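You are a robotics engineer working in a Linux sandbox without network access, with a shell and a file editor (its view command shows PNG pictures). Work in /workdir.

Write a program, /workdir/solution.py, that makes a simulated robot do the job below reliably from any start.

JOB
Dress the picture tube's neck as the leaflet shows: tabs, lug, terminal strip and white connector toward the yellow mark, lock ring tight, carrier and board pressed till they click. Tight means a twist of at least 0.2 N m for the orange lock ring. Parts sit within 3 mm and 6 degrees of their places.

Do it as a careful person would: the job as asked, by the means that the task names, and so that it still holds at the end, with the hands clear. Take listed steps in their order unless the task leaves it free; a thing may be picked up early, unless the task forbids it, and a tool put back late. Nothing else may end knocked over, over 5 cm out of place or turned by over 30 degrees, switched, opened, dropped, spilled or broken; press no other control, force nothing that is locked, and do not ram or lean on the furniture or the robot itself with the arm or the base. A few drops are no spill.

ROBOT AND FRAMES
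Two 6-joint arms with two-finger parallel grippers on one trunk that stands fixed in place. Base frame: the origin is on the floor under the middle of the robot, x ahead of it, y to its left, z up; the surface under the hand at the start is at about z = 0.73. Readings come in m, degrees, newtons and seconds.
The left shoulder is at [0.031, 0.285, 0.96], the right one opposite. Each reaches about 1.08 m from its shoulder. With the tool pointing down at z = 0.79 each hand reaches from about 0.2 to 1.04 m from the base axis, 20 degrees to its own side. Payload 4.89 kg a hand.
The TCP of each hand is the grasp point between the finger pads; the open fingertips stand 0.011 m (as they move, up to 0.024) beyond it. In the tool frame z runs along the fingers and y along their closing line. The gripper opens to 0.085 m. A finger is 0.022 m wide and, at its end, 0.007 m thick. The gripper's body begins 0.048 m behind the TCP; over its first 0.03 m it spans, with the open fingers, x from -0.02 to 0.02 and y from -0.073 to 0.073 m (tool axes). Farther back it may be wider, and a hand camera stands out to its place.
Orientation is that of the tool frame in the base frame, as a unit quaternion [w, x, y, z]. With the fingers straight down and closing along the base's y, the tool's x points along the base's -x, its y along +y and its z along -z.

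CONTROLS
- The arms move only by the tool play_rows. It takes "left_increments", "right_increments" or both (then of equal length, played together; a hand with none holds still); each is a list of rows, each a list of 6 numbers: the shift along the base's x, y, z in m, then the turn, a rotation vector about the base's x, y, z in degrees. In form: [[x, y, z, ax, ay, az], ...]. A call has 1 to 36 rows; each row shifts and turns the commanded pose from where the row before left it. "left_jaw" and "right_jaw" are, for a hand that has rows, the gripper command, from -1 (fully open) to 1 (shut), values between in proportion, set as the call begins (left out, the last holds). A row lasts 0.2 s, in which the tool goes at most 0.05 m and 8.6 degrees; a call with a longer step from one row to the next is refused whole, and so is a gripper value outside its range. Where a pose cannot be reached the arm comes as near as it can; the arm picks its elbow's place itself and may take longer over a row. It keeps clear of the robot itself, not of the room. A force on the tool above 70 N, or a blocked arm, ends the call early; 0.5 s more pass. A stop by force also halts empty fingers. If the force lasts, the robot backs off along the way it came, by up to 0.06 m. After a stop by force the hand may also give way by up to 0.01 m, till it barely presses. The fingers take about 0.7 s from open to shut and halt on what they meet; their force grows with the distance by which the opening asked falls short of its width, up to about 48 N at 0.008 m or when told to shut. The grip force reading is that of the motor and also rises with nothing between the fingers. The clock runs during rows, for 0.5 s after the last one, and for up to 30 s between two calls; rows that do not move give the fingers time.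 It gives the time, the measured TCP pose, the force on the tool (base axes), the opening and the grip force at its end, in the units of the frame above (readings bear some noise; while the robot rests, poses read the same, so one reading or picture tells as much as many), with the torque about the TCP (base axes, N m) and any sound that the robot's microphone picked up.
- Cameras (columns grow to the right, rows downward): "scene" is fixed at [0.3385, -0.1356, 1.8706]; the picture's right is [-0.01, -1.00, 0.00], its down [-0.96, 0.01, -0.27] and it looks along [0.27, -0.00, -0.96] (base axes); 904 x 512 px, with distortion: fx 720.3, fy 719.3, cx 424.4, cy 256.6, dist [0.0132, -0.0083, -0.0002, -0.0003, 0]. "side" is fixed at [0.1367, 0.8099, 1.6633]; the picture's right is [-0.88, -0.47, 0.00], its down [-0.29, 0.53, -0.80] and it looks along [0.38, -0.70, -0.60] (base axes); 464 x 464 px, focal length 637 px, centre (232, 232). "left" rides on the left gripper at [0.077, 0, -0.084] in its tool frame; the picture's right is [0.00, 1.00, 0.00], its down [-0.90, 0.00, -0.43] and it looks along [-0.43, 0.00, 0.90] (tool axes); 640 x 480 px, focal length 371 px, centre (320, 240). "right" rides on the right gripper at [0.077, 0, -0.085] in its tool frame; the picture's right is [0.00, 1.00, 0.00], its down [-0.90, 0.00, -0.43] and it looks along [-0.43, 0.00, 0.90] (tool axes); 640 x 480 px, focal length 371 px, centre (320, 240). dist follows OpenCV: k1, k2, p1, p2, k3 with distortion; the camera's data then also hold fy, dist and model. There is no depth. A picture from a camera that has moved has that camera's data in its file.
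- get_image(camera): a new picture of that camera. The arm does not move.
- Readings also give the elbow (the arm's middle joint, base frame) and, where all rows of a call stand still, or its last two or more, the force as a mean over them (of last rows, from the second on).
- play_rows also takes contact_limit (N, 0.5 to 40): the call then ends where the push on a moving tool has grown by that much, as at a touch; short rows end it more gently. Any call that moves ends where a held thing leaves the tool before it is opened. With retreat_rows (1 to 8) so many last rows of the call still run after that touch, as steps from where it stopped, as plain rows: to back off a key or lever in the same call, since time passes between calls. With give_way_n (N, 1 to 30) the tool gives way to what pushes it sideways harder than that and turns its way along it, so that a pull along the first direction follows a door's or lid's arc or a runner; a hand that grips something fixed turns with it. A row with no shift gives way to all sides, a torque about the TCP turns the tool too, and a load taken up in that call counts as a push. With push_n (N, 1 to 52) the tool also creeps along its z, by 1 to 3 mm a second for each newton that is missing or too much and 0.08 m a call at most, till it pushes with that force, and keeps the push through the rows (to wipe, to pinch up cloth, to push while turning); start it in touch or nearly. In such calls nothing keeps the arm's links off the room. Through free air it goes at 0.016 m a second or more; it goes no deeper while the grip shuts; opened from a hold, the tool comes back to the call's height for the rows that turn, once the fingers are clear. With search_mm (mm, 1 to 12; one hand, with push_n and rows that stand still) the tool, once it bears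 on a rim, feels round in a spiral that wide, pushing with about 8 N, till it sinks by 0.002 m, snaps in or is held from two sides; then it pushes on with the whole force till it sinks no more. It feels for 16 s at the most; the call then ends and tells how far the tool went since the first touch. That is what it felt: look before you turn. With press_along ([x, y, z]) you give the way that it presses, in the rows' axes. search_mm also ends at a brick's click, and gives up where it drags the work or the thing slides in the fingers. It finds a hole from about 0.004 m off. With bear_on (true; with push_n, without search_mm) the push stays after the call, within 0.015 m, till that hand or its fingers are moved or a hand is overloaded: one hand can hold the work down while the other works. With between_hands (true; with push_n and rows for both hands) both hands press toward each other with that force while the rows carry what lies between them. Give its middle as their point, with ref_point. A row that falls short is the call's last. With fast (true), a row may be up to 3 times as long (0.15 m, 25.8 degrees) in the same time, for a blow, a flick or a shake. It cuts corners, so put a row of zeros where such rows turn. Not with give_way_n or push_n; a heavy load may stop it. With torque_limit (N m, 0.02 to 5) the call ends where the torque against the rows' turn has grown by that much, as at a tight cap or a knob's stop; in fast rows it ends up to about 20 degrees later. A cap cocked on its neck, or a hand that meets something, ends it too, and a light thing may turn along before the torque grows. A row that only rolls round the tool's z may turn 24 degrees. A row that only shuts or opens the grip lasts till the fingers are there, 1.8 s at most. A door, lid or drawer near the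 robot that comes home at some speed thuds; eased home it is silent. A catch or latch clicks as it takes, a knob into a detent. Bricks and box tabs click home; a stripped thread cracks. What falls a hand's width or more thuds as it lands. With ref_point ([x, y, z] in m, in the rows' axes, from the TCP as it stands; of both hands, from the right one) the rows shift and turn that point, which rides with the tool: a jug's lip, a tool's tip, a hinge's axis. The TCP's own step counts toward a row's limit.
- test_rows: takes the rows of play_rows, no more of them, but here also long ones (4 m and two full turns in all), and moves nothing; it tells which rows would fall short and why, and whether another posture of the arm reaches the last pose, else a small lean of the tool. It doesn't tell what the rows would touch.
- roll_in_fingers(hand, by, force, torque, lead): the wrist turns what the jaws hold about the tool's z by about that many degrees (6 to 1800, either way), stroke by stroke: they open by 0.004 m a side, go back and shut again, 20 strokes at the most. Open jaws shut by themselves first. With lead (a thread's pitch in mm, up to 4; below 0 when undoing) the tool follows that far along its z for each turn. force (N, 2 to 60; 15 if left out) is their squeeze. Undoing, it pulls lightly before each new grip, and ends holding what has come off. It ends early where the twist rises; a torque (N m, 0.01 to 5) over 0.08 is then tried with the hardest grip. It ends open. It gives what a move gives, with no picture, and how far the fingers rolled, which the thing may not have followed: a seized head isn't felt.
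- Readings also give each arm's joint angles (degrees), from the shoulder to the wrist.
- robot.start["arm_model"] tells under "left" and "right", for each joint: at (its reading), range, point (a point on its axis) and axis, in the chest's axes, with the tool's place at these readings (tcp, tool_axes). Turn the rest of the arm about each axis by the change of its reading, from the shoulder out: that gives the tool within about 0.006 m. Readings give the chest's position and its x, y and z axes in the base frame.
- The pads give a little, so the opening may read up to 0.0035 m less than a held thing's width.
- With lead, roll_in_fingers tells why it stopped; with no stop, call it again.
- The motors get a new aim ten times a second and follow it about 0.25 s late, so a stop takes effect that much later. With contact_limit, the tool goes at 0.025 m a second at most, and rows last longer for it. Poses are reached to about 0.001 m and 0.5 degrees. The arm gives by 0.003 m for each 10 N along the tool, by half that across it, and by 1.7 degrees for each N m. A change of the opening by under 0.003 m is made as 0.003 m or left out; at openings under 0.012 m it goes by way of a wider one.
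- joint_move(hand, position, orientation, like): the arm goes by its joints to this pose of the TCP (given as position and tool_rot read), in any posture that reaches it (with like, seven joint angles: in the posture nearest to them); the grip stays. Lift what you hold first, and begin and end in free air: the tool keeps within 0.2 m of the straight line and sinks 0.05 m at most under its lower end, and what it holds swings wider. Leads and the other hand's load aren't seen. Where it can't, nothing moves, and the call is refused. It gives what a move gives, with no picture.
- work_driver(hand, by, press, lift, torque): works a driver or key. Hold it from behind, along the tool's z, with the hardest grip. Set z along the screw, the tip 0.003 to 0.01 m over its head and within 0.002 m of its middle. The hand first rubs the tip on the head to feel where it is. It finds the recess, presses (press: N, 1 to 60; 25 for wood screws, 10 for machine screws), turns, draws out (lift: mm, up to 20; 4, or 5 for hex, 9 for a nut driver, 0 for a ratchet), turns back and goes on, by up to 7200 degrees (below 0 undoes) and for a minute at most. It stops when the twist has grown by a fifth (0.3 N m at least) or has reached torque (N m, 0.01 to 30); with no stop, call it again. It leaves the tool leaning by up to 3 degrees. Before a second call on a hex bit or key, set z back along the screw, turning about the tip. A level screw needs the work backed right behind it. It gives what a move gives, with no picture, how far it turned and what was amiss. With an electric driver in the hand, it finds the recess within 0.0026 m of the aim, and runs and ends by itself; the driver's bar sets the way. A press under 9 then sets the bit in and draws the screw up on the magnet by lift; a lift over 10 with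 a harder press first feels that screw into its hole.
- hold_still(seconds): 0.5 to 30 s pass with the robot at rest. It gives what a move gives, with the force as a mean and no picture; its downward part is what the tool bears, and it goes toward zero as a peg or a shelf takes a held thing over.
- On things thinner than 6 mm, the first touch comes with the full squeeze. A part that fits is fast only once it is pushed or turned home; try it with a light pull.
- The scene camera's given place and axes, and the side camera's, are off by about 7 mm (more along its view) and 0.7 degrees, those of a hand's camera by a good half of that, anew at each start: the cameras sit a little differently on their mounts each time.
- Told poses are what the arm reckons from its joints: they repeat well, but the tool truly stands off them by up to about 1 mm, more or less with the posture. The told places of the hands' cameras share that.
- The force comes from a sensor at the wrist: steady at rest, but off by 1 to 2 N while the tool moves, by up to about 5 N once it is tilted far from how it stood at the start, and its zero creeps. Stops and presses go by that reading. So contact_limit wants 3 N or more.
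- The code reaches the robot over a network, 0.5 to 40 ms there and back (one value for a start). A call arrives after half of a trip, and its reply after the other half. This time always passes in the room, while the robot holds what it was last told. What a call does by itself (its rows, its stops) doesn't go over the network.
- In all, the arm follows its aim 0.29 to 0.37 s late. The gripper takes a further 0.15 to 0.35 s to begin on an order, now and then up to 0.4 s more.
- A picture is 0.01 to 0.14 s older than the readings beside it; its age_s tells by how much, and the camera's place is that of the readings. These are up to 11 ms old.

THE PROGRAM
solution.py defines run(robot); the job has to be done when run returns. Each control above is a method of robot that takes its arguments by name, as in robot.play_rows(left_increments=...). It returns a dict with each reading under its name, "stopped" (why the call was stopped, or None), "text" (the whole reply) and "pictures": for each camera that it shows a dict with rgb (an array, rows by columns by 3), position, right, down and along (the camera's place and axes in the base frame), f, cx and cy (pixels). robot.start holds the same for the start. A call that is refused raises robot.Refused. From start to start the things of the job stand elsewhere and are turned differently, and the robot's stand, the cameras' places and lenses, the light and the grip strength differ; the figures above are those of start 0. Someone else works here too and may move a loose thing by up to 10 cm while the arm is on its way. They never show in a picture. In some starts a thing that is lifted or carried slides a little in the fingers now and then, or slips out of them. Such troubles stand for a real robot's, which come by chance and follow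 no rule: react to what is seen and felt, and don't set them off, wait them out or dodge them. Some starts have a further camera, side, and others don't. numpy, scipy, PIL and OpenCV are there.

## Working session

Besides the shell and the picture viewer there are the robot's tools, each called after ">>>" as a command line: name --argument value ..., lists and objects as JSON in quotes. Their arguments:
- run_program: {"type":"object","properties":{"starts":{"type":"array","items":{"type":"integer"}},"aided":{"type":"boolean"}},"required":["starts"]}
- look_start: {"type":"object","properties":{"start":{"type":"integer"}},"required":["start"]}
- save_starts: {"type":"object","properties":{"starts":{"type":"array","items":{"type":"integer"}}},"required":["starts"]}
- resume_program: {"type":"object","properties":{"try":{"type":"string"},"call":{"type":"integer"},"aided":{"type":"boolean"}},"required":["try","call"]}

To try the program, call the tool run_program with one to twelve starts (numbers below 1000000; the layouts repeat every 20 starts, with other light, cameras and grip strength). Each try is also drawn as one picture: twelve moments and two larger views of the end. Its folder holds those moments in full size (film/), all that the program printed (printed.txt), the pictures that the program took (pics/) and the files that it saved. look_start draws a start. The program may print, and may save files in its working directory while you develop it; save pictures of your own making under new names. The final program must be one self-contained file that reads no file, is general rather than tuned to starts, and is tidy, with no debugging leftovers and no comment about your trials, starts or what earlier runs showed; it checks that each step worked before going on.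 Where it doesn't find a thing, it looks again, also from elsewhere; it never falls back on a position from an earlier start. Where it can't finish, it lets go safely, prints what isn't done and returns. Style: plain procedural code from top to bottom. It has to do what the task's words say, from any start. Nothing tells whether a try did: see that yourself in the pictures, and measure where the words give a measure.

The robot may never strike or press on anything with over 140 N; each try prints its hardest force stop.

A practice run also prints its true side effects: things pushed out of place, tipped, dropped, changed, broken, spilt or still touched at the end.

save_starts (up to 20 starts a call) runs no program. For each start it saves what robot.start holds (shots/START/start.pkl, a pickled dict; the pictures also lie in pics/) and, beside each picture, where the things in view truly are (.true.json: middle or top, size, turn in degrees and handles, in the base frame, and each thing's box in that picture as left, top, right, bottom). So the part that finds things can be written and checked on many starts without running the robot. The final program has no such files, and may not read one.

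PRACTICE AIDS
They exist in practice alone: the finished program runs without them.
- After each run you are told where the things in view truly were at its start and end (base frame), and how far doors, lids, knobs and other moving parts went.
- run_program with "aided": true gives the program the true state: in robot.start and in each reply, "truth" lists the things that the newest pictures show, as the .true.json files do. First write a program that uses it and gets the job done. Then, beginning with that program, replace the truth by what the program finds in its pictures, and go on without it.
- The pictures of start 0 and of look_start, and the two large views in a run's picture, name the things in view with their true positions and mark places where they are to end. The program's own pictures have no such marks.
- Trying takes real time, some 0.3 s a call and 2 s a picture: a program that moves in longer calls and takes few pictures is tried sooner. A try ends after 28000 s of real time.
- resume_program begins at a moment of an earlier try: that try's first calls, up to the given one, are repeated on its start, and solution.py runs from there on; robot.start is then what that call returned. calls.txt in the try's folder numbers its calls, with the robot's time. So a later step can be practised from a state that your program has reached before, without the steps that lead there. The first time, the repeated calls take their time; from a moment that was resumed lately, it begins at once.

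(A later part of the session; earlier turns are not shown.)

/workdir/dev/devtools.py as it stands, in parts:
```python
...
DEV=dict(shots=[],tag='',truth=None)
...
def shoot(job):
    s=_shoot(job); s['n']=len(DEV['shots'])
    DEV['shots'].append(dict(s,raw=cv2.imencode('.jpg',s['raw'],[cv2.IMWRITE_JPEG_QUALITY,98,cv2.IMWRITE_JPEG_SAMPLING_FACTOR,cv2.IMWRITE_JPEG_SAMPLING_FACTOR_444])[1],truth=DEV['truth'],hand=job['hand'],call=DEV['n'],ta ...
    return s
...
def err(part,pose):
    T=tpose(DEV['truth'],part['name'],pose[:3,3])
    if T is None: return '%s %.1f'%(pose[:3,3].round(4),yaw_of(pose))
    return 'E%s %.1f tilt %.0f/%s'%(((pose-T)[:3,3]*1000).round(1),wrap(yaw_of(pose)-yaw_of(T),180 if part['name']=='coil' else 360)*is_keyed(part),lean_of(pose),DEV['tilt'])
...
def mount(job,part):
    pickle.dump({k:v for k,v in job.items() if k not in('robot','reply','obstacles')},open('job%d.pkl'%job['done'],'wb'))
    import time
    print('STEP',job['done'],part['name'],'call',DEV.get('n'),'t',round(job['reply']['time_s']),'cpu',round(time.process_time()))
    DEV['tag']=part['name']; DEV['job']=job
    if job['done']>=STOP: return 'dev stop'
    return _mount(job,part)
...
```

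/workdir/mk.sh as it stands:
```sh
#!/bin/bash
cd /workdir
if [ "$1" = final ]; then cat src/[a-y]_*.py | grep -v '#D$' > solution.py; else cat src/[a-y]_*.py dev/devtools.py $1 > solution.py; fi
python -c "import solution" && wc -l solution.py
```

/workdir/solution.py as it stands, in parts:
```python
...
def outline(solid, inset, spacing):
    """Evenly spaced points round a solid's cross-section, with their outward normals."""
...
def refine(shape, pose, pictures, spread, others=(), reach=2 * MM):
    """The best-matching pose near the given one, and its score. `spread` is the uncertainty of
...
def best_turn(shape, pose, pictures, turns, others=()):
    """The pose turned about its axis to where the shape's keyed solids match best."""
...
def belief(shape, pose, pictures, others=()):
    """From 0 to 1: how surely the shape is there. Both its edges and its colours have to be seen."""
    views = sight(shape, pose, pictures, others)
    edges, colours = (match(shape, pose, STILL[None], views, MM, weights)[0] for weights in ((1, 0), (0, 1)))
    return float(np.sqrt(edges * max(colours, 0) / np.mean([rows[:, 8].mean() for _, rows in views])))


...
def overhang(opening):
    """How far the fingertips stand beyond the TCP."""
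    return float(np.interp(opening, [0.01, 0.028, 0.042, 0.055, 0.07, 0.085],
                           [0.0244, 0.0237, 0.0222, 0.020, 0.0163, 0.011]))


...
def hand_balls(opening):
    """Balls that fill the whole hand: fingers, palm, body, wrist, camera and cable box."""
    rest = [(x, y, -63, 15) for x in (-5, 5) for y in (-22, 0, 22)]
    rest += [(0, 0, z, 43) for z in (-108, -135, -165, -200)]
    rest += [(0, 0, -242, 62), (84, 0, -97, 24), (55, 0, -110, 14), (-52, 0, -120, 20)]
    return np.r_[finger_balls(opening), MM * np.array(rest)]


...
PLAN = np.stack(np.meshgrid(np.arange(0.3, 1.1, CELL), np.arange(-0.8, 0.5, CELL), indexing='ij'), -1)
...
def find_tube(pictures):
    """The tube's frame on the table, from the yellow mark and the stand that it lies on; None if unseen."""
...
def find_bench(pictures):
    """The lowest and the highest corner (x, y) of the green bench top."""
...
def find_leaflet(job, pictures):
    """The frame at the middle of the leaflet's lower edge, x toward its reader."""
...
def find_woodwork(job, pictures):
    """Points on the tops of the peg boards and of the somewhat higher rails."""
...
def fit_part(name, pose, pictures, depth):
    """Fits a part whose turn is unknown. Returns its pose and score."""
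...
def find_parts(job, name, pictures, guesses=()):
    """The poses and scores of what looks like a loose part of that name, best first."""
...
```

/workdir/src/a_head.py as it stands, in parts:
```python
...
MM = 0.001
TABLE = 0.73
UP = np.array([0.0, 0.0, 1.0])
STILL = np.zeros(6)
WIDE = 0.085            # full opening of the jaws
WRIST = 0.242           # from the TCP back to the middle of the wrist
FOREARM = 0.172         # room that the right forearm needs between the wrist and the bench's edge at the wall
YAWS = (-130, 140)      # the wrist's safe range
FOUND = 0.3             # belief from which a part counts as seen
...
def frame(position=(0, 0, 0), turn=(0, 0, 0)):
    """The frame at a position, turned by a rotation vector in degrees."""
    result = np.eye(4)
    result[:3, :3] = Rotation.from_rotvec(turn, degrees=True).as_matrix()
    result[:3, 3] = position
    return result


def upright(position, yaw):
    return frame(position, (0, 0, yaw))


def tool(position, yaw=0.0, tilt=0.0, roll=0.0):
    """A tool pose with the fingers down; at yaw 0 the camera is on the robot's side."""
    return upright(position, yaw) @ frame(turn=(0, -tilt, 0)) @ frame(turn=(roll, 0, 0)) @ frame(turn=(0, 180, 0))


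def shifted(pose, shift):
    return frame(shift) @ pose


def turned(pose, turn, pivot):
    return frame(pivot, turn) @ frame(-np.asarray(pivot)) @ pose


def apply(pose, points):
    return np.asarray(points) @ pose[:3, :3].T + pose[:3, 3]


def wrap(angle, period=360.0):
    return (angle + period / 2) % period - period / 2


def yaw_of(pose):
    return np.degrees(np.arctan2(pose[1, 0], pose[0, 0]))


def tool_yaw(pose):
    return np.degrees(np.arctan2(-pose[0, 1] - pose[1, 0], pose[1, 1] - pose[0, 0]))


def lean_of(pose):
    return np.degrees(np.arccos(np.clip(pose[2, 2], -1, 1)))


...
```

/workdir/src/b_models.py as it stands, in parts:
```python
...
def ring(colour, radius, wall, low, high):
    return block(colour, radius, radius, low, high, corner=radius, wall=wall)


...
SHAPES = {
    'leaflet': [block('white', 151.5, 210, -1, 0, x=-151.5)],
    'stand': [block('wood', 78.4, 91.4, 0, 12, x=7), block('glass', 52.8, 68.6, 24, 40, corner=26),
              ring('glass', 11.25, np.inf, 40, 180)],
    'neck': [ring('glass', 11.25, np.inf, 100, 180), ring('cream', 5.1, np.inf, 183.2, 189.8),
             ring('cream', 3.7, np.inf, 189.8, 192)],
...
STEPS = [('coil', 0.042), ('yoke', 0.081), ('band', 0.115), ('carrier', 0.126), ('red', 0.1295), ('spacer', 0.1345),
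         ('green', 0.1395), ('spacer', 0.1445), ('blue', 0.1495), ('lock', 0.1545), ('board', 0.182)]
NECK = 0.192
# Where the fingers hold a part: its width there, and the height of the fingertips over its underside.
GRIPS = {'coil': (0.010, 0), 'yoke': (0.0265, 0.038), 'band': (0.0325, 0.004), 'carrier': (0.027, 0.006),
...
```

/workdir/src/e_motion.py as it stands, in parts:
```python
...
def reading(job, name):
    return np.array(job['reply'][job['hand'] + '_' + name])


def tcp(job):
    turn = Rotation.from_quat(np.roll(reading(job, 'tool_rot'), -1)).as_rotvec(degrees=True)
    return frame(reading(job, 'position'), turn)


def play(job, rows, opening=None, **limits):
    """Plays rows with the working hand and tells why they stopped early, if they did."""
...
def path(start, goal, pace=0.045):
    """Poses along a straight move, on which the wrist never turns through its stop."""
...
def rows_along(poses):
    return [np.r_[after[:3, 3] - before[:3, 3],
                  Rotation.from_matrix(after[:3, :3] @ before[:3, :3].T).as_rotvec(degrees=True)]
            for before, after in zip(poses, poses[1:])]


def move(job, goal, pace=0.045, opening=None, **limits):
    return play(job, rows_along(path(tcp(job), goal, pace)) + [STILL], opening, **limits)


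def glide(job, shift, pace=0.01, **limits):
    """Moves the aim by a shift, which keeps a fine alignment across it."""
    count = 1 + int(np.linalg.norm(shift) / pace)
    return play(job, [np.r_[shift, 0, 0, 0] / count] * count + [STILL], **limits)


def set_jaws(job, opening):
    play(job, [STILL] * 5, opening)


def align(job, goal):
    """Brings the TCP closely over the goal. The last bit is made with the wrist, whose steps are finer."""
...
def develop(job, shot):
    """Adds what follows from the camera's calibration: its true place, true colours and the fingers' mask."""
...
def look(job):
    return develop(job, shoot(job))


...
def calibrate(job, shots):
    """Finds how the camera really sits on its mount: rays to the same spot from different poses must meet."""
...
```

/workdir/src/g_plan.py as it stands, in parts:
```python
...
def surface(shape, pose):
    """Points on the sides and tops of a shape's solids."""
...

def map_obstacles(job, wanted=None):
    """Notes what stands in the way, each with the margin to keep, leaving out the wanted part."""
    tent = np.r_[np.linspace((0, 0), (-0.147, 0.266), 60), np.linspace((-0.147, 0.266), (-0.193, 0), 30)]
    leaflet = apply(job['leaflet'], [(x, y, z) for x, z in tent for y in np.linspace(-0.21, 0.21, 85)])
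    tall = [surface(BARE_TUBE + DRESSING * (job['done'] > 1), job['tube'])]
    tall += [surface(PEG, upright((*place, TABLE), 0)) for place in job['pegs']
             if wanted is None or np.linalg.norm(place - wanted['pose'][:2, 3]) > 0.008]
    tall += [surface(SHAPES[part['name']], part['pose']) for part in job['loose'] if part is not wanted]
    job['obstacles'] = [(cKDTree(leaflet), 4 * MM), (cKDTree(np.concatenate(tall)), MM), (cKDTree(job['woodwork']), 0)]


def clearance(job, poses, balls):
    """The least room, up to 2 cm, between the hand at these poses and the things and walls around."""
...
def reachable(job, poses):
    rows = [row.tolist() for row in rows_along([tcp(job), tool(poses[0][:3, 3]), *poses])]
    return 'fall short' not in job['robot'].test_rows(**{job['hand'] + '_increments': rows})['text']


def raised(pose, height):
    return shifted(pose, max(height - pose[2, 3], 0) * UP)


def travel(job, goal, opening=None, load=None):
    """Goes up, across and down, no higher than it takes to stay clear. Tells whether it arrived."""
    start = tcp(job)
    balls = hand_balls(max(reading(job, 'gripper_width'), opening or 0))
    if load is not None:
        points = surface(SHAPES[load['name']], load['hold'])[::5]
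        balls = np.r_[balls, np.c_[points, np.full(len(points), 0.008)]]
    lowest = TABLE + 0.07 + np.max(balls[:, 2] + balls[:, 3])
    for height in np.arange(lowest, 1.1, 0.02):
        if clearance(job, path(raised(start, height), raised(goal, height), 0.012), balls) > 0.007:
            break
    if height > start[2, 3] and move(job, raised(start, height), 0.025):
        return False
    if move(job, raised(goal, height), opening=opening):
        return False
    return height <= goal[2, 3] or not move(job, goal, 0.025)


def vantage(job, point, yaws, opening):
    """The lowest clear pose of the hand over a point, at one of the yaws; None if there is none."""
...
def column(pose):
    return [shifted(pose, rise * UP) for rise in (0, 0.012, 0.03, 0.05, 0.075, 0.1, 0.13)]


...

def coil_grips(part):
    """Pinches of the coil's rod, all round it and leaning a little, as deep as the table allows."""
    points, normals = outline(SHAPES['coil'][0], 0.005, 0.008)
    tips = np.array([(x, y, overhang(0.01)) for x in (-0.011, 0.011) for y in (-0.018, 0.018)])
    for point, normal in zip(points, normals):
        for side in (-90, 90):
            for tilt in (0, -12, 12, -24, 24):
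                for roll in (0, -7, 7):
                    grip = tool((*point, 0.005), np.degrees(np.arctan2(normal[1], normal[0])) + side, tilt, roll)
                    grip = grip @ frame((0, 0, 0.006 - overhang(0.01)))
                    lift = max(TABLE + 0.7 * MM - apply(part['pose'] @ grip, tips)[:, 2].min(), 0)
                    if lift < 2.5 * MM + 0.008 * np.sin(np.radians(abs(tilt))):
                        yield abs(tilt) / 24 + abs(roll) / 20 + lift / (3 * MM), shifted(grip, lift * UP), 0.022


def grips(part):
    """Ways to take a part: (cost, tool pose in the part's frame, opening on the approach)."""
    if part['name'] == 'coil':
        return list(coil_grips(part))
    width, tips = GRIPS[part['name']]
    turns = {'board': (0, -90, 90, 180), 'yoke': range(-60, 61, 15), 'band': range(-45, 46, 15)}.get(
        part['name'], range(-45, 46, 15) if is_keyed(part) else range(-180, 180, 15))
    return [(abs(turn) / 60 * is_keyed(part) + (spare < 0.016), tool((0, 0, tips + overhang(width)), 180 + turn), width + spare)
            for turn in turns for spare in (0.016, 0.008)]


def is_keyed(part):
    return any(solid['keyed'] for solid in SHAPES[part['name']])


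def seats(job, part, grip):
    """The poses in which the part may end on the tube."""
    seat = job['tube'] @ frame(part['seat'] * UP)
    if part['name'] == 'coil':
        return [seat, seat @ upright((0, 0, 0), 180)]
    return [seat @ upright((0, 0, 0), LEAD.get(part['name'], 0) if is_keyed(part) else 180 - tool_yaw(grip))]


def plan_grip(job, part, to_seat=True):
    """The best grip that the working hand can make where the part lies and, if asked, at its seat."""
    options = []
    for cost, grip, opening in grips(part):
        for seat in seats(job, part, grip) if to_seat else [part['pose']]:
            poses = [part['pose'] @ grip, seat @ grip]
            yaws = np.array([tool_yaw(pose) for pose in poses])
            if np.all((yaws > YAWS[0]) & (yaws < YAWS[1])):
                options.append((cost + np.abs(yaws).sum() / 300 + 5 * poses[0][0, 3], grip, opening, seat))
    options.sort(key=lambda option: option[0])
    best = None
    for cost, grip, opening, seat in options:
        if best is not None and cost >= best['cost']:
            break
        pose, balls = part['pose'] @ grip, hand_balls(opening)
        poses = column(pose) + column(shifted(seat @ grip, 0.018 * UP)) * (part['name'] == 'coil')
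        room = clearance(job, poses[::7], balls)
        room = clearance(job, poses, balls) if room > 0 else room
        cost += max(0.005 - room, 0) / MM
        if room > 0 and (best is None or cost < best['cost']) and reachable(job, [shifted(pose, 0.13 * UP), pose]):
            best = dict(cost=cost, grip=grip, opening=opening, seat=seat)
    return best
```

```bash
cd /workdir && cp -r src src_v1 && python - <<'E'
p='src/b_models.py'; s=open(p).read()
a=s.index("# Where the fingers hold"); 
s=s[:a]+'''PITCH = 0.0015
TIGHT = 0.35            # N m, well over the 0.2 that is asked for
# Where the fingers hold a part: its width there, and the fingertips' height over its underside, deep and shallow.
GRIPS = {'coil': (0.011,), 'yoke': (0.0265, 0.0365), 'band': (0.0325, 0.002), 'carrier': (0.027, 0.006),
         'red': (0.041, -0.001, 0.0015), 'green': (0.041, -0.001, 0.0015), 'blue': (0.041, -0.001, 0.0015),
         'spacer': (0.039, -0.001, 0.0015), 'lock': (0.044, 0.002), 'board': (0.048, 0.003, 0.0092)}
# Tightening drags the upper magnet rings clockwise, so they are set this many degrees ahead.
LEAD = {'red': 0.0, 'green': 0.0, 'blue': 2.0}
'''
open(p,'w').write(s)

p='src/e_motion.py'; s=open(p).read()
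s=s.replace('''def set_jaws(job, opening):''','''def twist(job, angle, pace, pitch=0.0, **limits):
    """Rolls the hand about its own axis, counter-clockwise as seen from above, following a thread's pitch."""
    count = 1 + int(abs(angle) / (pace + 0.01))
    row = np.r_[pitch / 360 * UP, -tcp(job)[:3, 2]] * angle / count
    return play(job, [row] * count + [STILL], **limits)


def set_jaws(job, opening):''')
open(p,'w').write(s)

p='src/g_plan.py'; s=open(p).read()
s=s.replace("for part in job['loose'] if part is not wanted]","for part in loose(job) if part is not wanted]")
s=s.replace('''def map_obstacles(''','''def loose(job):
    return [part for part in job['parts'][job['done']:] if part['pose'] is not None]


def map_obstacles(''')
a=s.index("def coil_grips"); b=s.index("def is_keyed")
s=s[:a]+'''def coil_grips(part):
    """Pinches of the coil's rod, all round it and leaning a little, as deep as the table allows."""
    points, normals = outline(SHAPES['coil'][0], 0.005, 0.008)
    tips = np.array([(x, y, overhang(0.01)) for x in (-0.011, 0.011) for y in (-0.018, 0.018)])
    for point, normal, side, tilt, roll in [(*place, side, tilt, roll) for place in zip(points, normals) for side in (-90, 90)
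                                            for tilt in (0, -12, 12, -24, 24) for roll in (0, -7, 7)]:
        grip = tool((*point, 0.005), np.degrees(np.arctan2(normal[1], normal[0])) + side, tilt, roll)
        grip = grip @ frame((0, 0, 0.006 - overhang(0.01)))
        lift = max(TABLE + 0.7 * MM - apply(part['pose'] @ grip, tips)[:, 2].min(), 0)
        if lift < 2.5 * MM + 0.008 * np.sin(np.radians(abs(tilt))):
            on_corner = 2 * abs(normal[0] * normal[1])
            yield abs(tilt) / 24 + abs(roll) / 20 + lift / (3 * MM) + on_corner, shifted(grip, lift * UP), 0.022


def grips(part, leaning):
    """Ways to take a part: (cost, tool pose in the part's frame, opening on the approach)."""
    if part['name'] == 'coil':
        return list(coil_grips(part))
    width, *depths = GRIPS[part['name']]
    turns = range(-45, 46, 15) if is_keyed(part) else range(-180, 180, 15)
    if part['name'] == 'board':
        turns = (0, -90, 90, 180)
    elif leaning and is_keyed(part):
        turns = [*turns, *range(135, 226, 15)]
    options = []
    for tilt in (0, -10, 10, -20, 20) if leaning else (0,):
        for tips in depths:
            if part['pose'][2, 3] + tips > TABLE + 0.5 * MM or tips == depths[-1]:
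                height = max(tips, depths[0] + 0.011 * np.sin(np.radians(abs(tilt))))
                options += [(abs(turn) / 90 * is_keyed(part) + (spare < 0.016) + abs(tilt) / 10 + 2 * (tips > depths[0]),
                             tool(height * UP, 180 + turn, tilt) @ frame((0, 0, -overhang(width))), width + spare)
                            for turn in turns for spare in (0.016, 0.008)]
    return options


'''+s[b:]
s=s.replace("in grips(part):\n        for seat","in grips(part, not to_seat):\n        for seat")
open(p,'w').write(s)
E
cat > src/h_steps.py <<'E'

# ---------------------------------------------------------------- looking round

def park(job):
    """Moves the working hand well away from the bench's things."""
    front, right = job['bench'][0]
    rest = (front - 0.1, job['bench'][1, 1] + 0.25) if job['hand'] == 'left' else (front, right + FOREARM + 0.03)
    move(job, raised(tcp(job), 1.0))
    move(job, tool((*rest, 1.12)), opening=WIDE)


def use_hand(job, hand):
    if job['hand'] != hand:
        park(job)
        job['hand'] = hand


def tour(job, centre, stations):
    """A shot from each station, given by its offset from a centre, its height and the hand's angles."""
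    shots = []
    move(job, raised(tcp(job), stations[0][2]))
    for x, y, height, *angles in stations:
        move(job, tool((centre[0] + x, centre[1] + y, height), *angles), opening=WIDE)
        shots.append(shoot(job))
    return shots


def overview(job, again=False):
    """Six shots that together show the whole bench; when looking again, from other sides."""
    right, middle, left = FOREARM + 0.028, np.ptp(job['bench'][:, 1]) / 2 + 0.05, np.ptp(job['bench'][:, 1]) - 0.13
    if again:
        return tour(job, job['bench'][0], [(0.1, right + 0.03, 1.02, 90), (0.28, right + 0.03, 1.06, 90), (0.18, middle, 1.04, 90),
                                           (0.24, left, 1.06, -90), (0.08, left, 1.02, -90), (0.14, middle, 1.04, -90)])
    return tour(job, job['bench'][0], [(0.1, right, 1.04, 0, -5), (0.22, right, 1.06), (0.22, middle, 1.06),
                                       (0.18, left, 1.04), (0.09, left, 1.04, 0, -5), (0.08, middle, 1.04, 0, -5)])


def survey(job):
    """Calibrates the right camera and finds the bench, the tube, the leaflet and the parts. Tells whether it could."""
    first = []
    for hand in ('right', 'left'):
        job['hand'] = hand
        first.append(look(job))
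    job['bench'] = find_bench(first)
    use_hand(job, 'right')
    for again in (False, True):
        shots = overview(job, again)
        tube = find_tube([develop(job, shot) for shot in shots] + first)
        if tube is None:
            continue
        shots += tour(job, tube[:2, 3], [(0, 0, 0.98, 0, 25), (0, 0, 0.98, 0, -15, 20), (0, 0, 0.98, 0, 0, -20),
                                         (0, 0, 0.96, 120), (0, 0, 0.96, 0), (0, 0, 0.96, -120)])
        if not calibrate(job, shots):
            continue
        pictures = [develop(job, shot) for shot in shots]
        tube = refine(SHAPES['stand'], tube, pictures[5:], [3 * MM, 3 * MM, MM, 0, 0, 2], reach=8 * MM)[0]
        job['tube'] = refine(SHAPES['neck'], tube, pictures[9:], [0.5 * MM, 0.5 * MM, 0.5 * MM, 0, 0, 0], reach=MM)[0]
        job['bench'] = find_bench(pictures[:6])
        job['leaflet'] = find_leaflet(job, pictures[:6])
        job['woodwork'] = find_woodwork(job, pictures[:6])
        find_loose(job, pictures[:6])
        job['pegs'] = [part['pose'][:2, 3] for part in loose(job) if part['pose'][2, 3] > TABLE + 0.017]
        print('tube', job['tube'][:3, 3].round(4), ((job['tube'] - tube)[:3, 3] / MM).round(1), round(yaw_of(job['tube']), 1), 'leaflet', job['leaflet'][:2, 3].round(3), job['bench'].round(3).ravel(), round(belief(SHAPES['stand'], tube, pictures[5:]), 2), round(belief(SHAPES['neck'], job['tube'], pictures[9:]), 2))  #D
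        return True
    return False


def vacant(job, pose):
    """Whether a place is taken neither by a known loose part nor by the neck."""
    places = [part['pose'] for part in loose(job) if part['name'] != 'coil'] + [job['tube']]
    return all(np.linalg.norm(pose[:2, 3] - place[:2, 3]) > 0.025 for place in places)


def find_loose(job, pictures):
    """Notes where the parts that are not yet on the tube lie, as far as the pictures show them."""
    waiting = job['parts'][job['done']:]
    for part in waiting:
        part['pose'] = None
    seen = [(score, name, pose) for name in sorted({part['name'] for part in waiting})
            for pose, score in find_parts(job, name, pictures)]
    for score, name, pose in sorted(seen, key=lambda each: -each[0]):
        missing = [part for part in waiting if part['name'] == name and part['pose'] is None]
        if missing and score > FOUND and vacant(job, pose):
            missing[0]['pose'] = pose
            missing[0]['score'] = score  #D
    print('  loose', [(part['name'], None if part['pose'] is None else round(part['score'], 2)) for part in waiting if part['pose'] is None or part['score'] < .4])  #D


def inspect(job, part, yaw=0.0):
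    """Measures a part's pose from two sides at close range. Tells whether it still lies there."""
    shape = SHAPES[part['name']]
    point = part['pose'][:3, 3] + (0.15 if part['name'] == 'coil' else 0.05 + max(solid['high'] for solid in shape)) * UP
    pictures = []
    for yaws in (sorted(yaw + np.array([-110, 110, -80, 80, -55, 55]), key=abs), yaw + np.array([0, -20, 20, -40, 40])):
        pose = vantage(job, point, yaws, WIDE)
        if pose is not None and travel(job, pose, WIDE):
            pictures.append(look(job))
    if not pictures:
        return False
    tilt = 1.5 * (part['name'] == 'coil')
    pose = refine(shape, part['pose'], pictures, [2 * MM, 2 * MM, 2 * MM * (len(pictures) > 1), tilt, tilt, 2], reach=4 * MM)[0]
    if part['name'] != 'coil':
        pose = best_turn(shape, pose, pictures, range(0, 360, 90 if part['name'] == 'board' else 12))
    part['pose'] = refine(shape, pose, pictures, [0.2 * MM, 0.2 * MM, 0, 0, 0, 1], reach=0.5 * MM)[0]
    print('  inspect', part['name'], job['hand'], err(part, part['pose']), [round(belief(shape, part['pose'], [p]), 2) for p in pictures], [(p['tool'][2, 3].round(3).item(), round(tool_yaw(p['tool']))) for p in pictures])  #D
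    return belief(shape, part['pose'], pictures) > FOUND and belief(shape, part['pose'], pictures[-1:]) > FOUND / 2


def tube_views(job):
    return [develop(job, shot) for shot in tour(job, job['tube'][:2, 3], [(0, 0, 0.96, 70), (0, 0, 0.96, -70)])]


def find_on_tube(job, part):
    """Looks whether a lost part has fallen over the neck, and notes its pose if so."""
    pictures = tube_views(job)
    heights = np.arange(part['seat'], 0.07 if part['name'] == 'coil' else NECK + 0.004, 0.006)
    pose, score = max((fit_part(part['name'], job['tube'] @ frame(height * UP), pictures, 2 * MM) for height in heights),
                      key=lambda result: result[1])
    print('  on tube', part['name'], round(score, 2), err(part, pose))  #D
    part['pose'] = pose if score > FOUND and pose[2, 3] > job['tube'][2, 3] + part['seat'] - 0.004 else None
    return part['pose'] is not None


def search(job, part):
    """Looks for a part over the whole bench, at doubtful spots from close by, and on the tube."""
    use_hand(job, 'right')
    for again in (False, True):
        pictures = [develop(job, shot) for shot in overview(job, again)]
        find_loose(job, pictures)
        if part['pose'] is not None or (not again and find_on_tube(job, part)):
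            return True
        doubtful = [pose for pose, score in find_parts(job, part['name'], pictures) if score > FOUND / 2 and vacant(job, pose)]
        for pose in doubtful[:3]:
            part['pose'] = pose
            map_obstacles(job, part)
            if inspect(job, part):
                return True
        part['pose'] = None
    return False


# ---------------------------------------------------------------- picking up

def holding(job, part):
    return abs(reading(job, 'gripper_width') - GRIPS[part['name']][0]) < 0.005


def underside(job, part):
    return (tcp(job) @ part['hold'])[2, 3]


def close_on(job, part, goal, opening):
    """Lowers the open hand onto a part, grips it and notes how it sits in the hand. Tells whether it holds it."""
    set_jaws(job, opening)
    align(job, goal)
    glide(job, (goal - tcp(job))[:3, 3] * UP, contact_limit=6)
    print('  take', part['name'], 'yaw', round(tool_yaw(goal)), 'lean', round(180 - lean_of(goal)), 'off', ((tcp(job) - goal)[:3, 3] / MM).round(1), job['reply']['stopped'] or '')  #D
    if tcp(job)[2, 3] - goal[2, 3] > 2.5 * MM:
        return False
    hold = np.linalg.inv(tcp(job)) @ part['pose']
    part['hold'] = hold if part['name'] == 'coil' else shifted(hold, (0, -hold[1, 3], 0))
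    set_jaws(job, 0)
    return holding(job, part)


def withdraw(job, opening, rise=0.05):
    set_jaws(job, opening)
    glide(job, rise * UP, 0.02)


def take(job, part, to_seat):
    """Measures a part on the bench, grips it and lifts it a little. Tells whether it holds it."""
    plan = plan_grip(job, part, to_seat)
    if not inspect(job, part, 0.0 if plan is None else tool_yaw(part['pose'] @ plan['grip'])):
        part['pose'] = None
        return False
    plan = plan_grip(job, part, to_seat)
    if plan is None:
        return False
    goal = part['pose'] @ plan['grip']
    above = shifted(goal, 0.03 * UP)
    print('  plan cost', round(plan['cost'] - 5 * goal[0, 3], 2), plan['opening'], plan['grip'][:3, 3].round(3))  #D
    if clearance(job, path(tcp(job), above, 0.01), hand_balls(WIDE)) > 0.004:
        move(job, above, 0.02, plan['opening'])
    else:
        travel(job, above, plan['opening'])
    part['goal'] = plan['seat']
    if close_on(job, part, goal, plan['opening']) and not glide(job, 0.025 * UP) and holding(job, part):
        return True
    withdraw(job, plan['opening'])
    part['pose'] = None
    return False


def take_on_neck(job, part):
    """Grips a part that is on the neck but not yet as it should be."""
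    width, tips = GRIPS[part['name']][0], GRIPS[part['name']][-1]
    yaw = yaw_of(part['pose']) if is_keyed(part) else yaw_of(job['tube'])
    part['pose'] = upright((*job['tube'][:2, 3], part['pose'][2, 3]), yaw)
    goal = tool(apply(part['pose'], (tips + overhang(width)) * UP), np.clip(wrap(yaw + 180), *YAWS))
    goal = raised(goal, job['tube'][2, 3] + NECK - PALM)
    part['goal'] = seats(job, part, np.linalg.inv(part['pose']) @ goal)[0]
    move(job, raised(tcp(job), 0.98))
    move(job, raised(goal, 0.98))
    if close_on(job, part, goal, width + 0.012):
        glide(job, 4 * MM * UP)
        return True
    let_go(job, part)
    part['pose'] = None
    return False


def free_place(job, part):
    """A pose on the bare bench near the tube at which the working hand can set its part down."""
    grip = np.linalg.inv(part['hold'])
    size = np.linalg.norm(surface(SHAPES[part['name']], np.eye(4))[:, :2], axis=1).max()
    places = PLAN[::5, ::5].reshape(-1, 2)
    places = places[np.all((places > job['bench'][0] + size) & (places < job['bench'][1] - size), 1)]
    room = np.min([tree.query(np.c_[places, np.full(len(places), TABLE + 0.01)])[0] for tree, _ in job['obstacles']], 0)
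    ideal = job['tube'][:2, 3] + [-0.12, 0.1]
    for place in sorted(places[room > size + 0.004], key=lambda place: np.linalg.norm(place - ideal))[:40]:
        for turn in (0, -30, 30, -60, 60, -90, 90):
            pose = upright((*place, TABLE), yaw_of(job['tube']) + turn)
            goal = pose @ grip
            if (YAWS[0] < tool_yaw(goal) < YAWS[1] and clearance(job, column(goal), hand_balls(0.064)) > 0.003
                    and reachable(job, [goal])):
                return pose
    return part['pose']


def set_down(job, part):
    """Lowers the held part onto a free place and lets go of it."""
    pose = free_place(job, part)
    part['pose'] = None
    if travel(job, shifted(pose, 0.015 * UP) @ np.linalg.inv(part['hold']), load=part) and holding(job, part):
        glide(job, -0.018 * UP, 0.003, contact_limit=4)
        part['pose'] = pose
    withdraw(job, GRIPS[part['name']][0] + 0.012)


def on_neck(job, pose):
    return np.linalg.norm(pose[:2, 3] - job['tube'][:2, 3]) < 0.012


def fetch(job, part):
    """Takes a part into the right hand. One that this hand can't take straight to its seat is only brought
    to a better place, by the left hand if need be. Tells whether the right hand holds the part."""
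    map_obstacles(job, part)
    if on_neck(job, part['pose']) and part['name'] != 'coil':
        return take_on_neck(job, part)
    if plan_grip(job, part, True) is not None:
        return take(job, part, True)
    if plan_grip(job, part, False) is None and part['pose'][1, 3] > job['tube'][1, 3]:
        use_hand(job, 'left')
        if 'left' not in job['cameras']:
            calibrate(job, tour(job, job['tube'][:2, 3], [
                (-0.06, 0.3, 1.04, 0, -5), (-0.03, 0.2, 1.0, 100), (0, 0.22, 1.0, 0, 25), (-0.07, 0.12, 1.02, 0, -10, -20),
                (-0.04, 0.26, 1.0, 0, 0, 15), (-0.03, 0.2, 1.0, -100), (0.04, 0.24, 1.0, 0)]))
    if take(job, part, False):
        set_down(job, part)
    use_hand(job, 'right')
    return False


# ---------------------------------------------------------------- the coil

def nudge(job, edge, outward, excess):
    """Pushes with the shut fingertips from the excess outside of a point up to that point."""
    for lean in (12, 20, 28):
        for side, half in ((180, 0.011), (90, 0.007), (-90, 0.007), (0, 0.011)):
            yaw = wrap(np.degrees(np.arctan2(outward[1], outward[0])) + side)
            end = turned(tool(edge + half * outward + overhang(0) * UP, yaw), lean * np.cross(UP, outward), edge)
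            start = shifted(end, (excess + 0.005) * outward)
            if (YAWS[0] < yaw < YAWS[1] and clearance(job, column(start) + [shifted(end, 0.003 * UP)], hand_balls(0)) > 0
                    and reachable(job, [start])):
                travel(job, shifted(start, 0.02 * UP), 0)
                align(job, start)
                glide(job, (start - tcp(job))[:3, 3] * UP, contact_limit=4)
                glide(job, (end - start)[:3, 3], 0.002, contact_limit=6)
                glide(job, 0.006 * outward)
                return


def centre_coil(job, part):
    """Measures how the coil lies on the funnel and nudges it to the middle. Tells whether it lies right."""
    shape = SHAPES['coil']
    points, normals = (np.c_[each, np.zeros(len(each))] for each in outline(shape[0], 0, 0.006))
    for _ in range(7):
        pictures = tube_views(job)
        pose = refine(shape, part['pose'], pictures, [3 * MM, 3 * MM, MM, 2, 2, 3], neck_in(job, part['pose']), 4 * MM)[0]
        seat = min(seats(job, part, None), key=lambda each: abs(wrap(yaw_of(each) - yaw_of(pose))))
        print('  coil lies', ((pose - seat)[:3, 3] / MM).round(1), round(wrap(yaw_of(pose) - yaw_of(seat)), 1), round(lean_of(pose), 1), 'belief', round(belief(shape, pose, pictures, neck_in(job, pose)), 2), err(part, pose))  #D
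        if belief(shape, pose, pictures, neck_in(job, pose)) < FOUND * 0.7:
            part['pose'] = None
            return False
        part['pose'] = pose
        if (np.linalg.norm((pose - seat)[:2, 3]) < 1.5 * MM and abs(wrap(yaw_of(pose) - yaw_of(seat))) < 2.5
                and lean_of(pose) < 3):
            return True
        outward = normals @ seat[:3, :3].T
        excess = np.sum((apply(pose, points) - apply(seat, points)) * outward, 1) * (np.abs(normals).max(1) > 0.99)
        worst = np.flatnonzero(excess > excess.max() - 0.7 * MM)
        worst = worst[outward[worst] @ outward[excess.argmax()] > 0.9]
        nudge(job, apply(seat, points[worst].mean(0) + 0.004 * UP), outward[worst].mean(0), excess.max())
    return False


def lay_coil(job, part):
    """Brings the held coil over the neck and lays it on the funnel's shoulder. Tells whether it lies right."""
    seat = part['goal']
    above = raised(seat, job['tube'][2, 3] + NECK + 0.03) @ np.linalg.inv(part['hold'])
    if not travel(job, above, load=part) or not holding(job, part):
        return False
    align(job, above)
    glide(job, (seat[2, 3] - underside(job, part)) * UP, 0.005, contact_limit=3.5)
    print('  coil down', round(underside(job, part) - seat[2, 3], 4), reading(job, 'force'))  #D
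    if underside(job, part) - seat[2, 3] > 0.045 or not holding(job, part):
        return False
    glide(job, 0.004 * UP)
    withdraw(job, reading(job, 'gripper_width') + 0.007, 0.17)
    part['pose'], part['hold'] = seat, None
    return centre_coil(job, part)


# ---------------------------------------------------------------- the parts on the neck

def neck_in(job, pose):
    """The neck as a solid in a part's frame: it hides the far side of a part that sits on it."""
    return [ring('glass', 11.5, np.inf, -50, (job['tube'][2, 3] + NECK - 0.012 - pose[2, 3]) / MM)]


def measure_turn(job, part, pose):
    """A part's pose at the neck with its turn measured in a new picture, and the belief that the part is there."""
    shape, pictures, others = SHAPES[part['name']], [look(job)], neck_in(job, pose)
    body = [solid for solid in shape if solid is shape[0] or not solid['keyed']]
    seen = refine(body, pose, pictures, [0, 0, MM, 0, 0, 1], others, MM)[0]
    seen = best_turn(shape, seen, pictures, range(-36, 37, 12), others)
    seen = refine(shape, seen, pictures, [0.3 * MM, 0.3 * MM, 0.3 * MM, 0, 0, 1], others, 0.5 * MM)[0]
    turn = wrap(yaw_of(seen) - yaw_of(pose)) * is_keyed(part)
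    print('  turn', part['name'], round(turn, 1), 'seen', ((seen - pose)[:3, 3] / MM).round(1), 'belief', round(belief(shape, seen, pictures, others), 2), 'err', err(part, pose @ upright((0, 0, 0), turn)))  #D
    return pose @ upright((0, 0, 0), turn), belief(shape, seen, pictures, others)


def correct_turn(job, part):
    """Turns the held part about its own axis till it points the way of its seat. The flat fingers keep the board true."""
    for _ in range(3 * (is_keyed(part) and part['name'] != 'board')):
        pose, score = measure_turn(job, part, tcp(job) @ part['hold'])
        if score < FOUND / 2:
            return
        part['hold'] = np.linalg.inv(tcp(job)) @ pose
        turn = wrap(yaw_of(part['goal']) - yaw_of(pose))
        if abs(turn) < 1.2:
            return
        play(job, rows_along([turned(tcp(job), share * turn * UP, pose[:3, 3]) for share in np.linspace(0, 1, 2 + int(abs(turn) / 6))]) + [STILL])


def thread_on(job, part, bottom):
    """Lowers the held part over the neck till its underside is at a height. Where it catches on a rim, it
    backs off and tries a little to the side."""
    aim = part['goal'] @ np.linalg.inv(part['hold'])
    offsets = [radius * MM * np.array([np.cos(angle), np.sin(angle), 0]) for radius in (0.9, 1.8)
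               for angle in np.radians([0, 180, 90, 270, 45, 225, 135, 315])]
    for offset in [np.zeros(3)] * 2 + offsets:
        align(job, shifted(aim, offset))
        glide(job, (bottom - underside(job, part)) * UP, 0.003, contact_limit=3.5)
        if not holding(job, part):
            return False
        if underside(job, part) - bottom < 2 * MM:
            return True
        print('  SNAG', part['name'], round(underside(job, part) - part['goal'][2, 3], 4), (offset / MM).round(1), ((tcp(job) - aim)[:2, 3] / MM).round(1), reading(job, 'force'), reading(job, 'ft_torque'), DEV['n'])  #D
        glide(job, 3 * MM * UP)
    return False


def put_on(job, part):
    """Carries the held part to the neck and lowers it to its seat. Tells whether it got there."""
    seat, top = part['goal'], job['tube'][2, 3] + NECK
    if on_neck(job, tcp(job) @ part['hold']):
        move(job, raised(seat, underside(job, part)) @ np.linalg.inv(part['hold']))
    elif travel(job, raised(seat, top + 0.02) @ np.linalg.inv(part['hold']), load=part) and holding(job, part):
        correct_turn(job, part)
    else:
        return False
    lowest = top - PALM - (tcp(job)[2, 3] - underside(job, part))
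    if not thread_on(job, part, max(seat[2, 3] + (0.008 if part['name'] == 'lock' else 0.005), lowest)):
        return False
    correct_turn(job, part)
    glide(job, (max(seat[2, 3] - 0.002, lowest) - underside(job, part)) * UP, 0.002, contact_limit=3.5)
    print('  down', part['name'], round((underside(job, part) - seat[2, 3]) / MM, 1), reading(job, 'force'))  #D
    return holding(job, part)


def let_go(job, part):
    withdraw(job, GRIPS[part['name']][0] + 0.009, job['tube'][2, 3] + NECK + 0.05 - tcp(job)[2, 3])
    part['hold'] = None


def press(job, most):
    """Pushes down step by step till a click is heard or the force is reached, then eases off."""
    clicks, rest, pushed = job['clicks'], reading(job, 'force')[2], 0
    while job['clicks'] == clicks and pushed < most * 0.8 * MM and reading(job, 'force')[2] - min(rest, 0) < most:
        if glide(job, -1.5 * MM * UP):
            return job['clicks'] > clicks
        pushed += 1.5 * MM
    print('  press', job['clicks'] - clicks, reading(job, 'force'), round(pushed, 4), tcp(job)[2, 3])  #D
    while reading(job, 'force')[2] > 4 and pushed > -0.003:
        ease = MM + 0.3 * MM * reading(job, 'force')[2]
        glide(job, ease * UP)
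        pushed -= ease
    return job['clicks'] > clicks


def press_board(job):
    """Presses on the middle of the released board with the shut fingertips. Tells whether it clicked."""
    goal = tool(apply(job['tube'], (NECK + 0.02 + overhang(0)) * UP), wrap(yaw_of(job['tube']) + 90, 180))
    move(job, goal, opening=0)
    set_jaws(job, 0)
    align(job, goal)
    glide(job, -0.018 * UP, 0.003, contact_limit=3.5)
    clicked = press(job, 58)
    glide(job, 0.025 * UP)
    return clicked


def tab_turns(job):
    """How far the tab of each magnet ring stands counter-clockwise from the mark, in a new picture."""
    pictures, turns = [look(job)], []
    for index, part in enumerate(job['parts']):
        if part['name'] in LEAD:
            seat = job['tube'] @ frame(part['seat'] * UP)
            others = neck_in(job, seat) + [
                dict(solid, low=solid['low'] + other['seat'] - part['seat'], high=solid['high'] + other['seat'] - part['seat'])
                for other in job['parts'][index + 1:-1] for solid in SHAPES[other['name']]]
            pose = best_turn(SHAPES[part['name']], seat, pictures, range(-36, 37, 12), others)
            pose = refine(SHAPES[part['name']], pose, pictures, [0.2 * MM, 0.2 * MM, 0.4 * MM, 0, 0, 1], others, 0.5 * MM)[0]
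            turns.append(wrap(yaw_of(pose) - yaw_of(seat)))
    print('  tabs', np.round(turns, 1), 'yaw', round(tool_yaw(tcp(job))), stack())  #D
    return np.array(turns)


def trim_tabs(job, aim):
    """Turns the whole stack by the gripped lock ring till the tabs stand at an angle. Turned this slowly, the
    carrier follows round the neck and the lock ring stays as tight as it is. Returns the tabs' angles."""
    turns = tab_turns(job)
    for _ in range(3):
        miss = aim - (turns.min() + turns.max()) / 2
        if abs(miss) < 1.2:
            break
        twist(job, miss, 0.7)
        turns = tab_turns(job)
    return turns


def regrip_lock(job, part, yaw):
    goal = tool(apply(job['tube'], (part['seat'] + 0.0045 + overhang(GRIPS['lock'][0])) * UP), yaw)
    set_jaws(job, GRIPS['lock'][0] + 0.012)
    move(job, goal)
    align(job, goal)
    set_jaws(job, 0)
    return holding(job, part)


def tighten(job, part):
    """Runs the lock ring down its thread and tightens it. Only short, brisk strokes build up the twist, as
    the carrier yields to a slow one. Tells whether the ring is tight with the tabs toward the mark."""
    for _ in range(8):
        if not regrip_lock(job, part, YAWS[1]):
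            return False
        glide(job, -0.6 * MM * UP)
        stopped = twist(job, YAWS[0] - YAWS[1], 8, PITCH, torque_limit=0.08)
        look(job); print('  stroke', round(tool_yaw(tcp(job))), stopped is not None, reading(job, 'force'), stack(), DEV['n'])  #D
        if not stopped or not regrip_lock(job, part, -10):
            continue
        for _ in range(5):
            trim_tabs(job, 2.5)
            stopped = twist(job, -16, 16, torque_limit=TIGHT)
            print('  brisk', stopped is not None, reading(job, 'ft_torque'))  #D
            if 'torque' in str(stopped):
                return np.abs(trim_tabs(job, 0)).max() < 5.5
    return False


def dress(job, part):
    """Seats the held part on the neck, makes it fast, lets go and checks it. Tells whether all is as it should be."""
    clicks = job['clicks']
    if not put_on(job, part):
        return False
    if part['name'] in ('carrier', 'board') and not part['fast']:
        part['fast'] = job['clicks'] > clicks or press(job, 55 if part['name'] == 'carrier' else 20)
    else:
        part['fast'] = part['name'] != 'lock' or tighten(job, part)
    let_go(job, part)
    if part['name'] == 'board' and not part['fast']:
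        part['fast'] = press_board(job)
    move(job, tool(apply(job['tube'], (NECK + 0.04) * UP), wrap(yaw_of(job['tube']) + 180)), opening=WIDE)
    set_jaws(job, WIDE)
    pose, score = measure_turn(job, part, part['goal'])
    part['pose'] = pose if score > FOUND / 2 else None
    return part['fast'] and score > FOUND / 2 and abs(wrap(yaw_of(pose) - yaw_of(part['goal']))) < 3.5


def mount(job, part):
    """Fetches a part and seats it. Whenever a step fails, it starts over from wherever the part is then."""
    for _ in range(8):
        if part['pose'] is None and not search(job, part):
            return False
        if not fetch(job, part):
            continue
        if (lay_coil if part['name'] == 'coil' else dress)(job, part):
            return True
        if part['hold'] is not None and holding(job, part):
            set_down(job, part)
        elif part['hold'] is not None:
            part['pose'] = None
    return False


def run(robot):
    job = dict(robot=robot, reply=robot.start, hand='right', cameras={}, clicks=0, done=0,
               parts=[dict(name=name, seat=seat, pose=None, hold=None, fast=False) for name, seat in STEPS])
    if survey(job):
        while job['done'] < len(STEPS) and mount(job, job['parts'][job['done']]):
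            job['done'] += 1
    park(job)
    print('Not done:', [name for name, _ in STEPS[job['done']:]])
E
python - <<'E'
p='/workdir/src/a_head.py'; s=open(p).read()
s=s.replace("FOREARM = ","PALM = 0.046            # how far a thing may reach up between the fingers, past the TCP\nFOREARM = ",1)
open(p,'w').write(s)
p='/workdir/dev/devtools.py'; s=open(p).read()
s=s.replace("return 'dev stop'","return False").replace("""'rb')))
""","""'rb'))); DEV['job']=job; return True
""")
s+='''def stack():
    T={k:t for t in DEV['truth'] or [] for k in('red','green mag','blue','carrier','lock') if k in t['name']}
    if len(T)<5: return ''
    return 'TRUE %s carrier %d rel %d z %.3f'%([int(T[k]['yaw']+90) for k in('red','green mag','blue')],T['carrier']['yaw'],wrap(T['lock']['yaw']-T['carrier']['yaw']),T['lock']['centre'][2])
'''
open(p,'w').write(s)
E
cd /workdir; ./mk.sh; python -m pyflakes solution.py 2>/dev/null | head
```

```text
1381 solution.py
```

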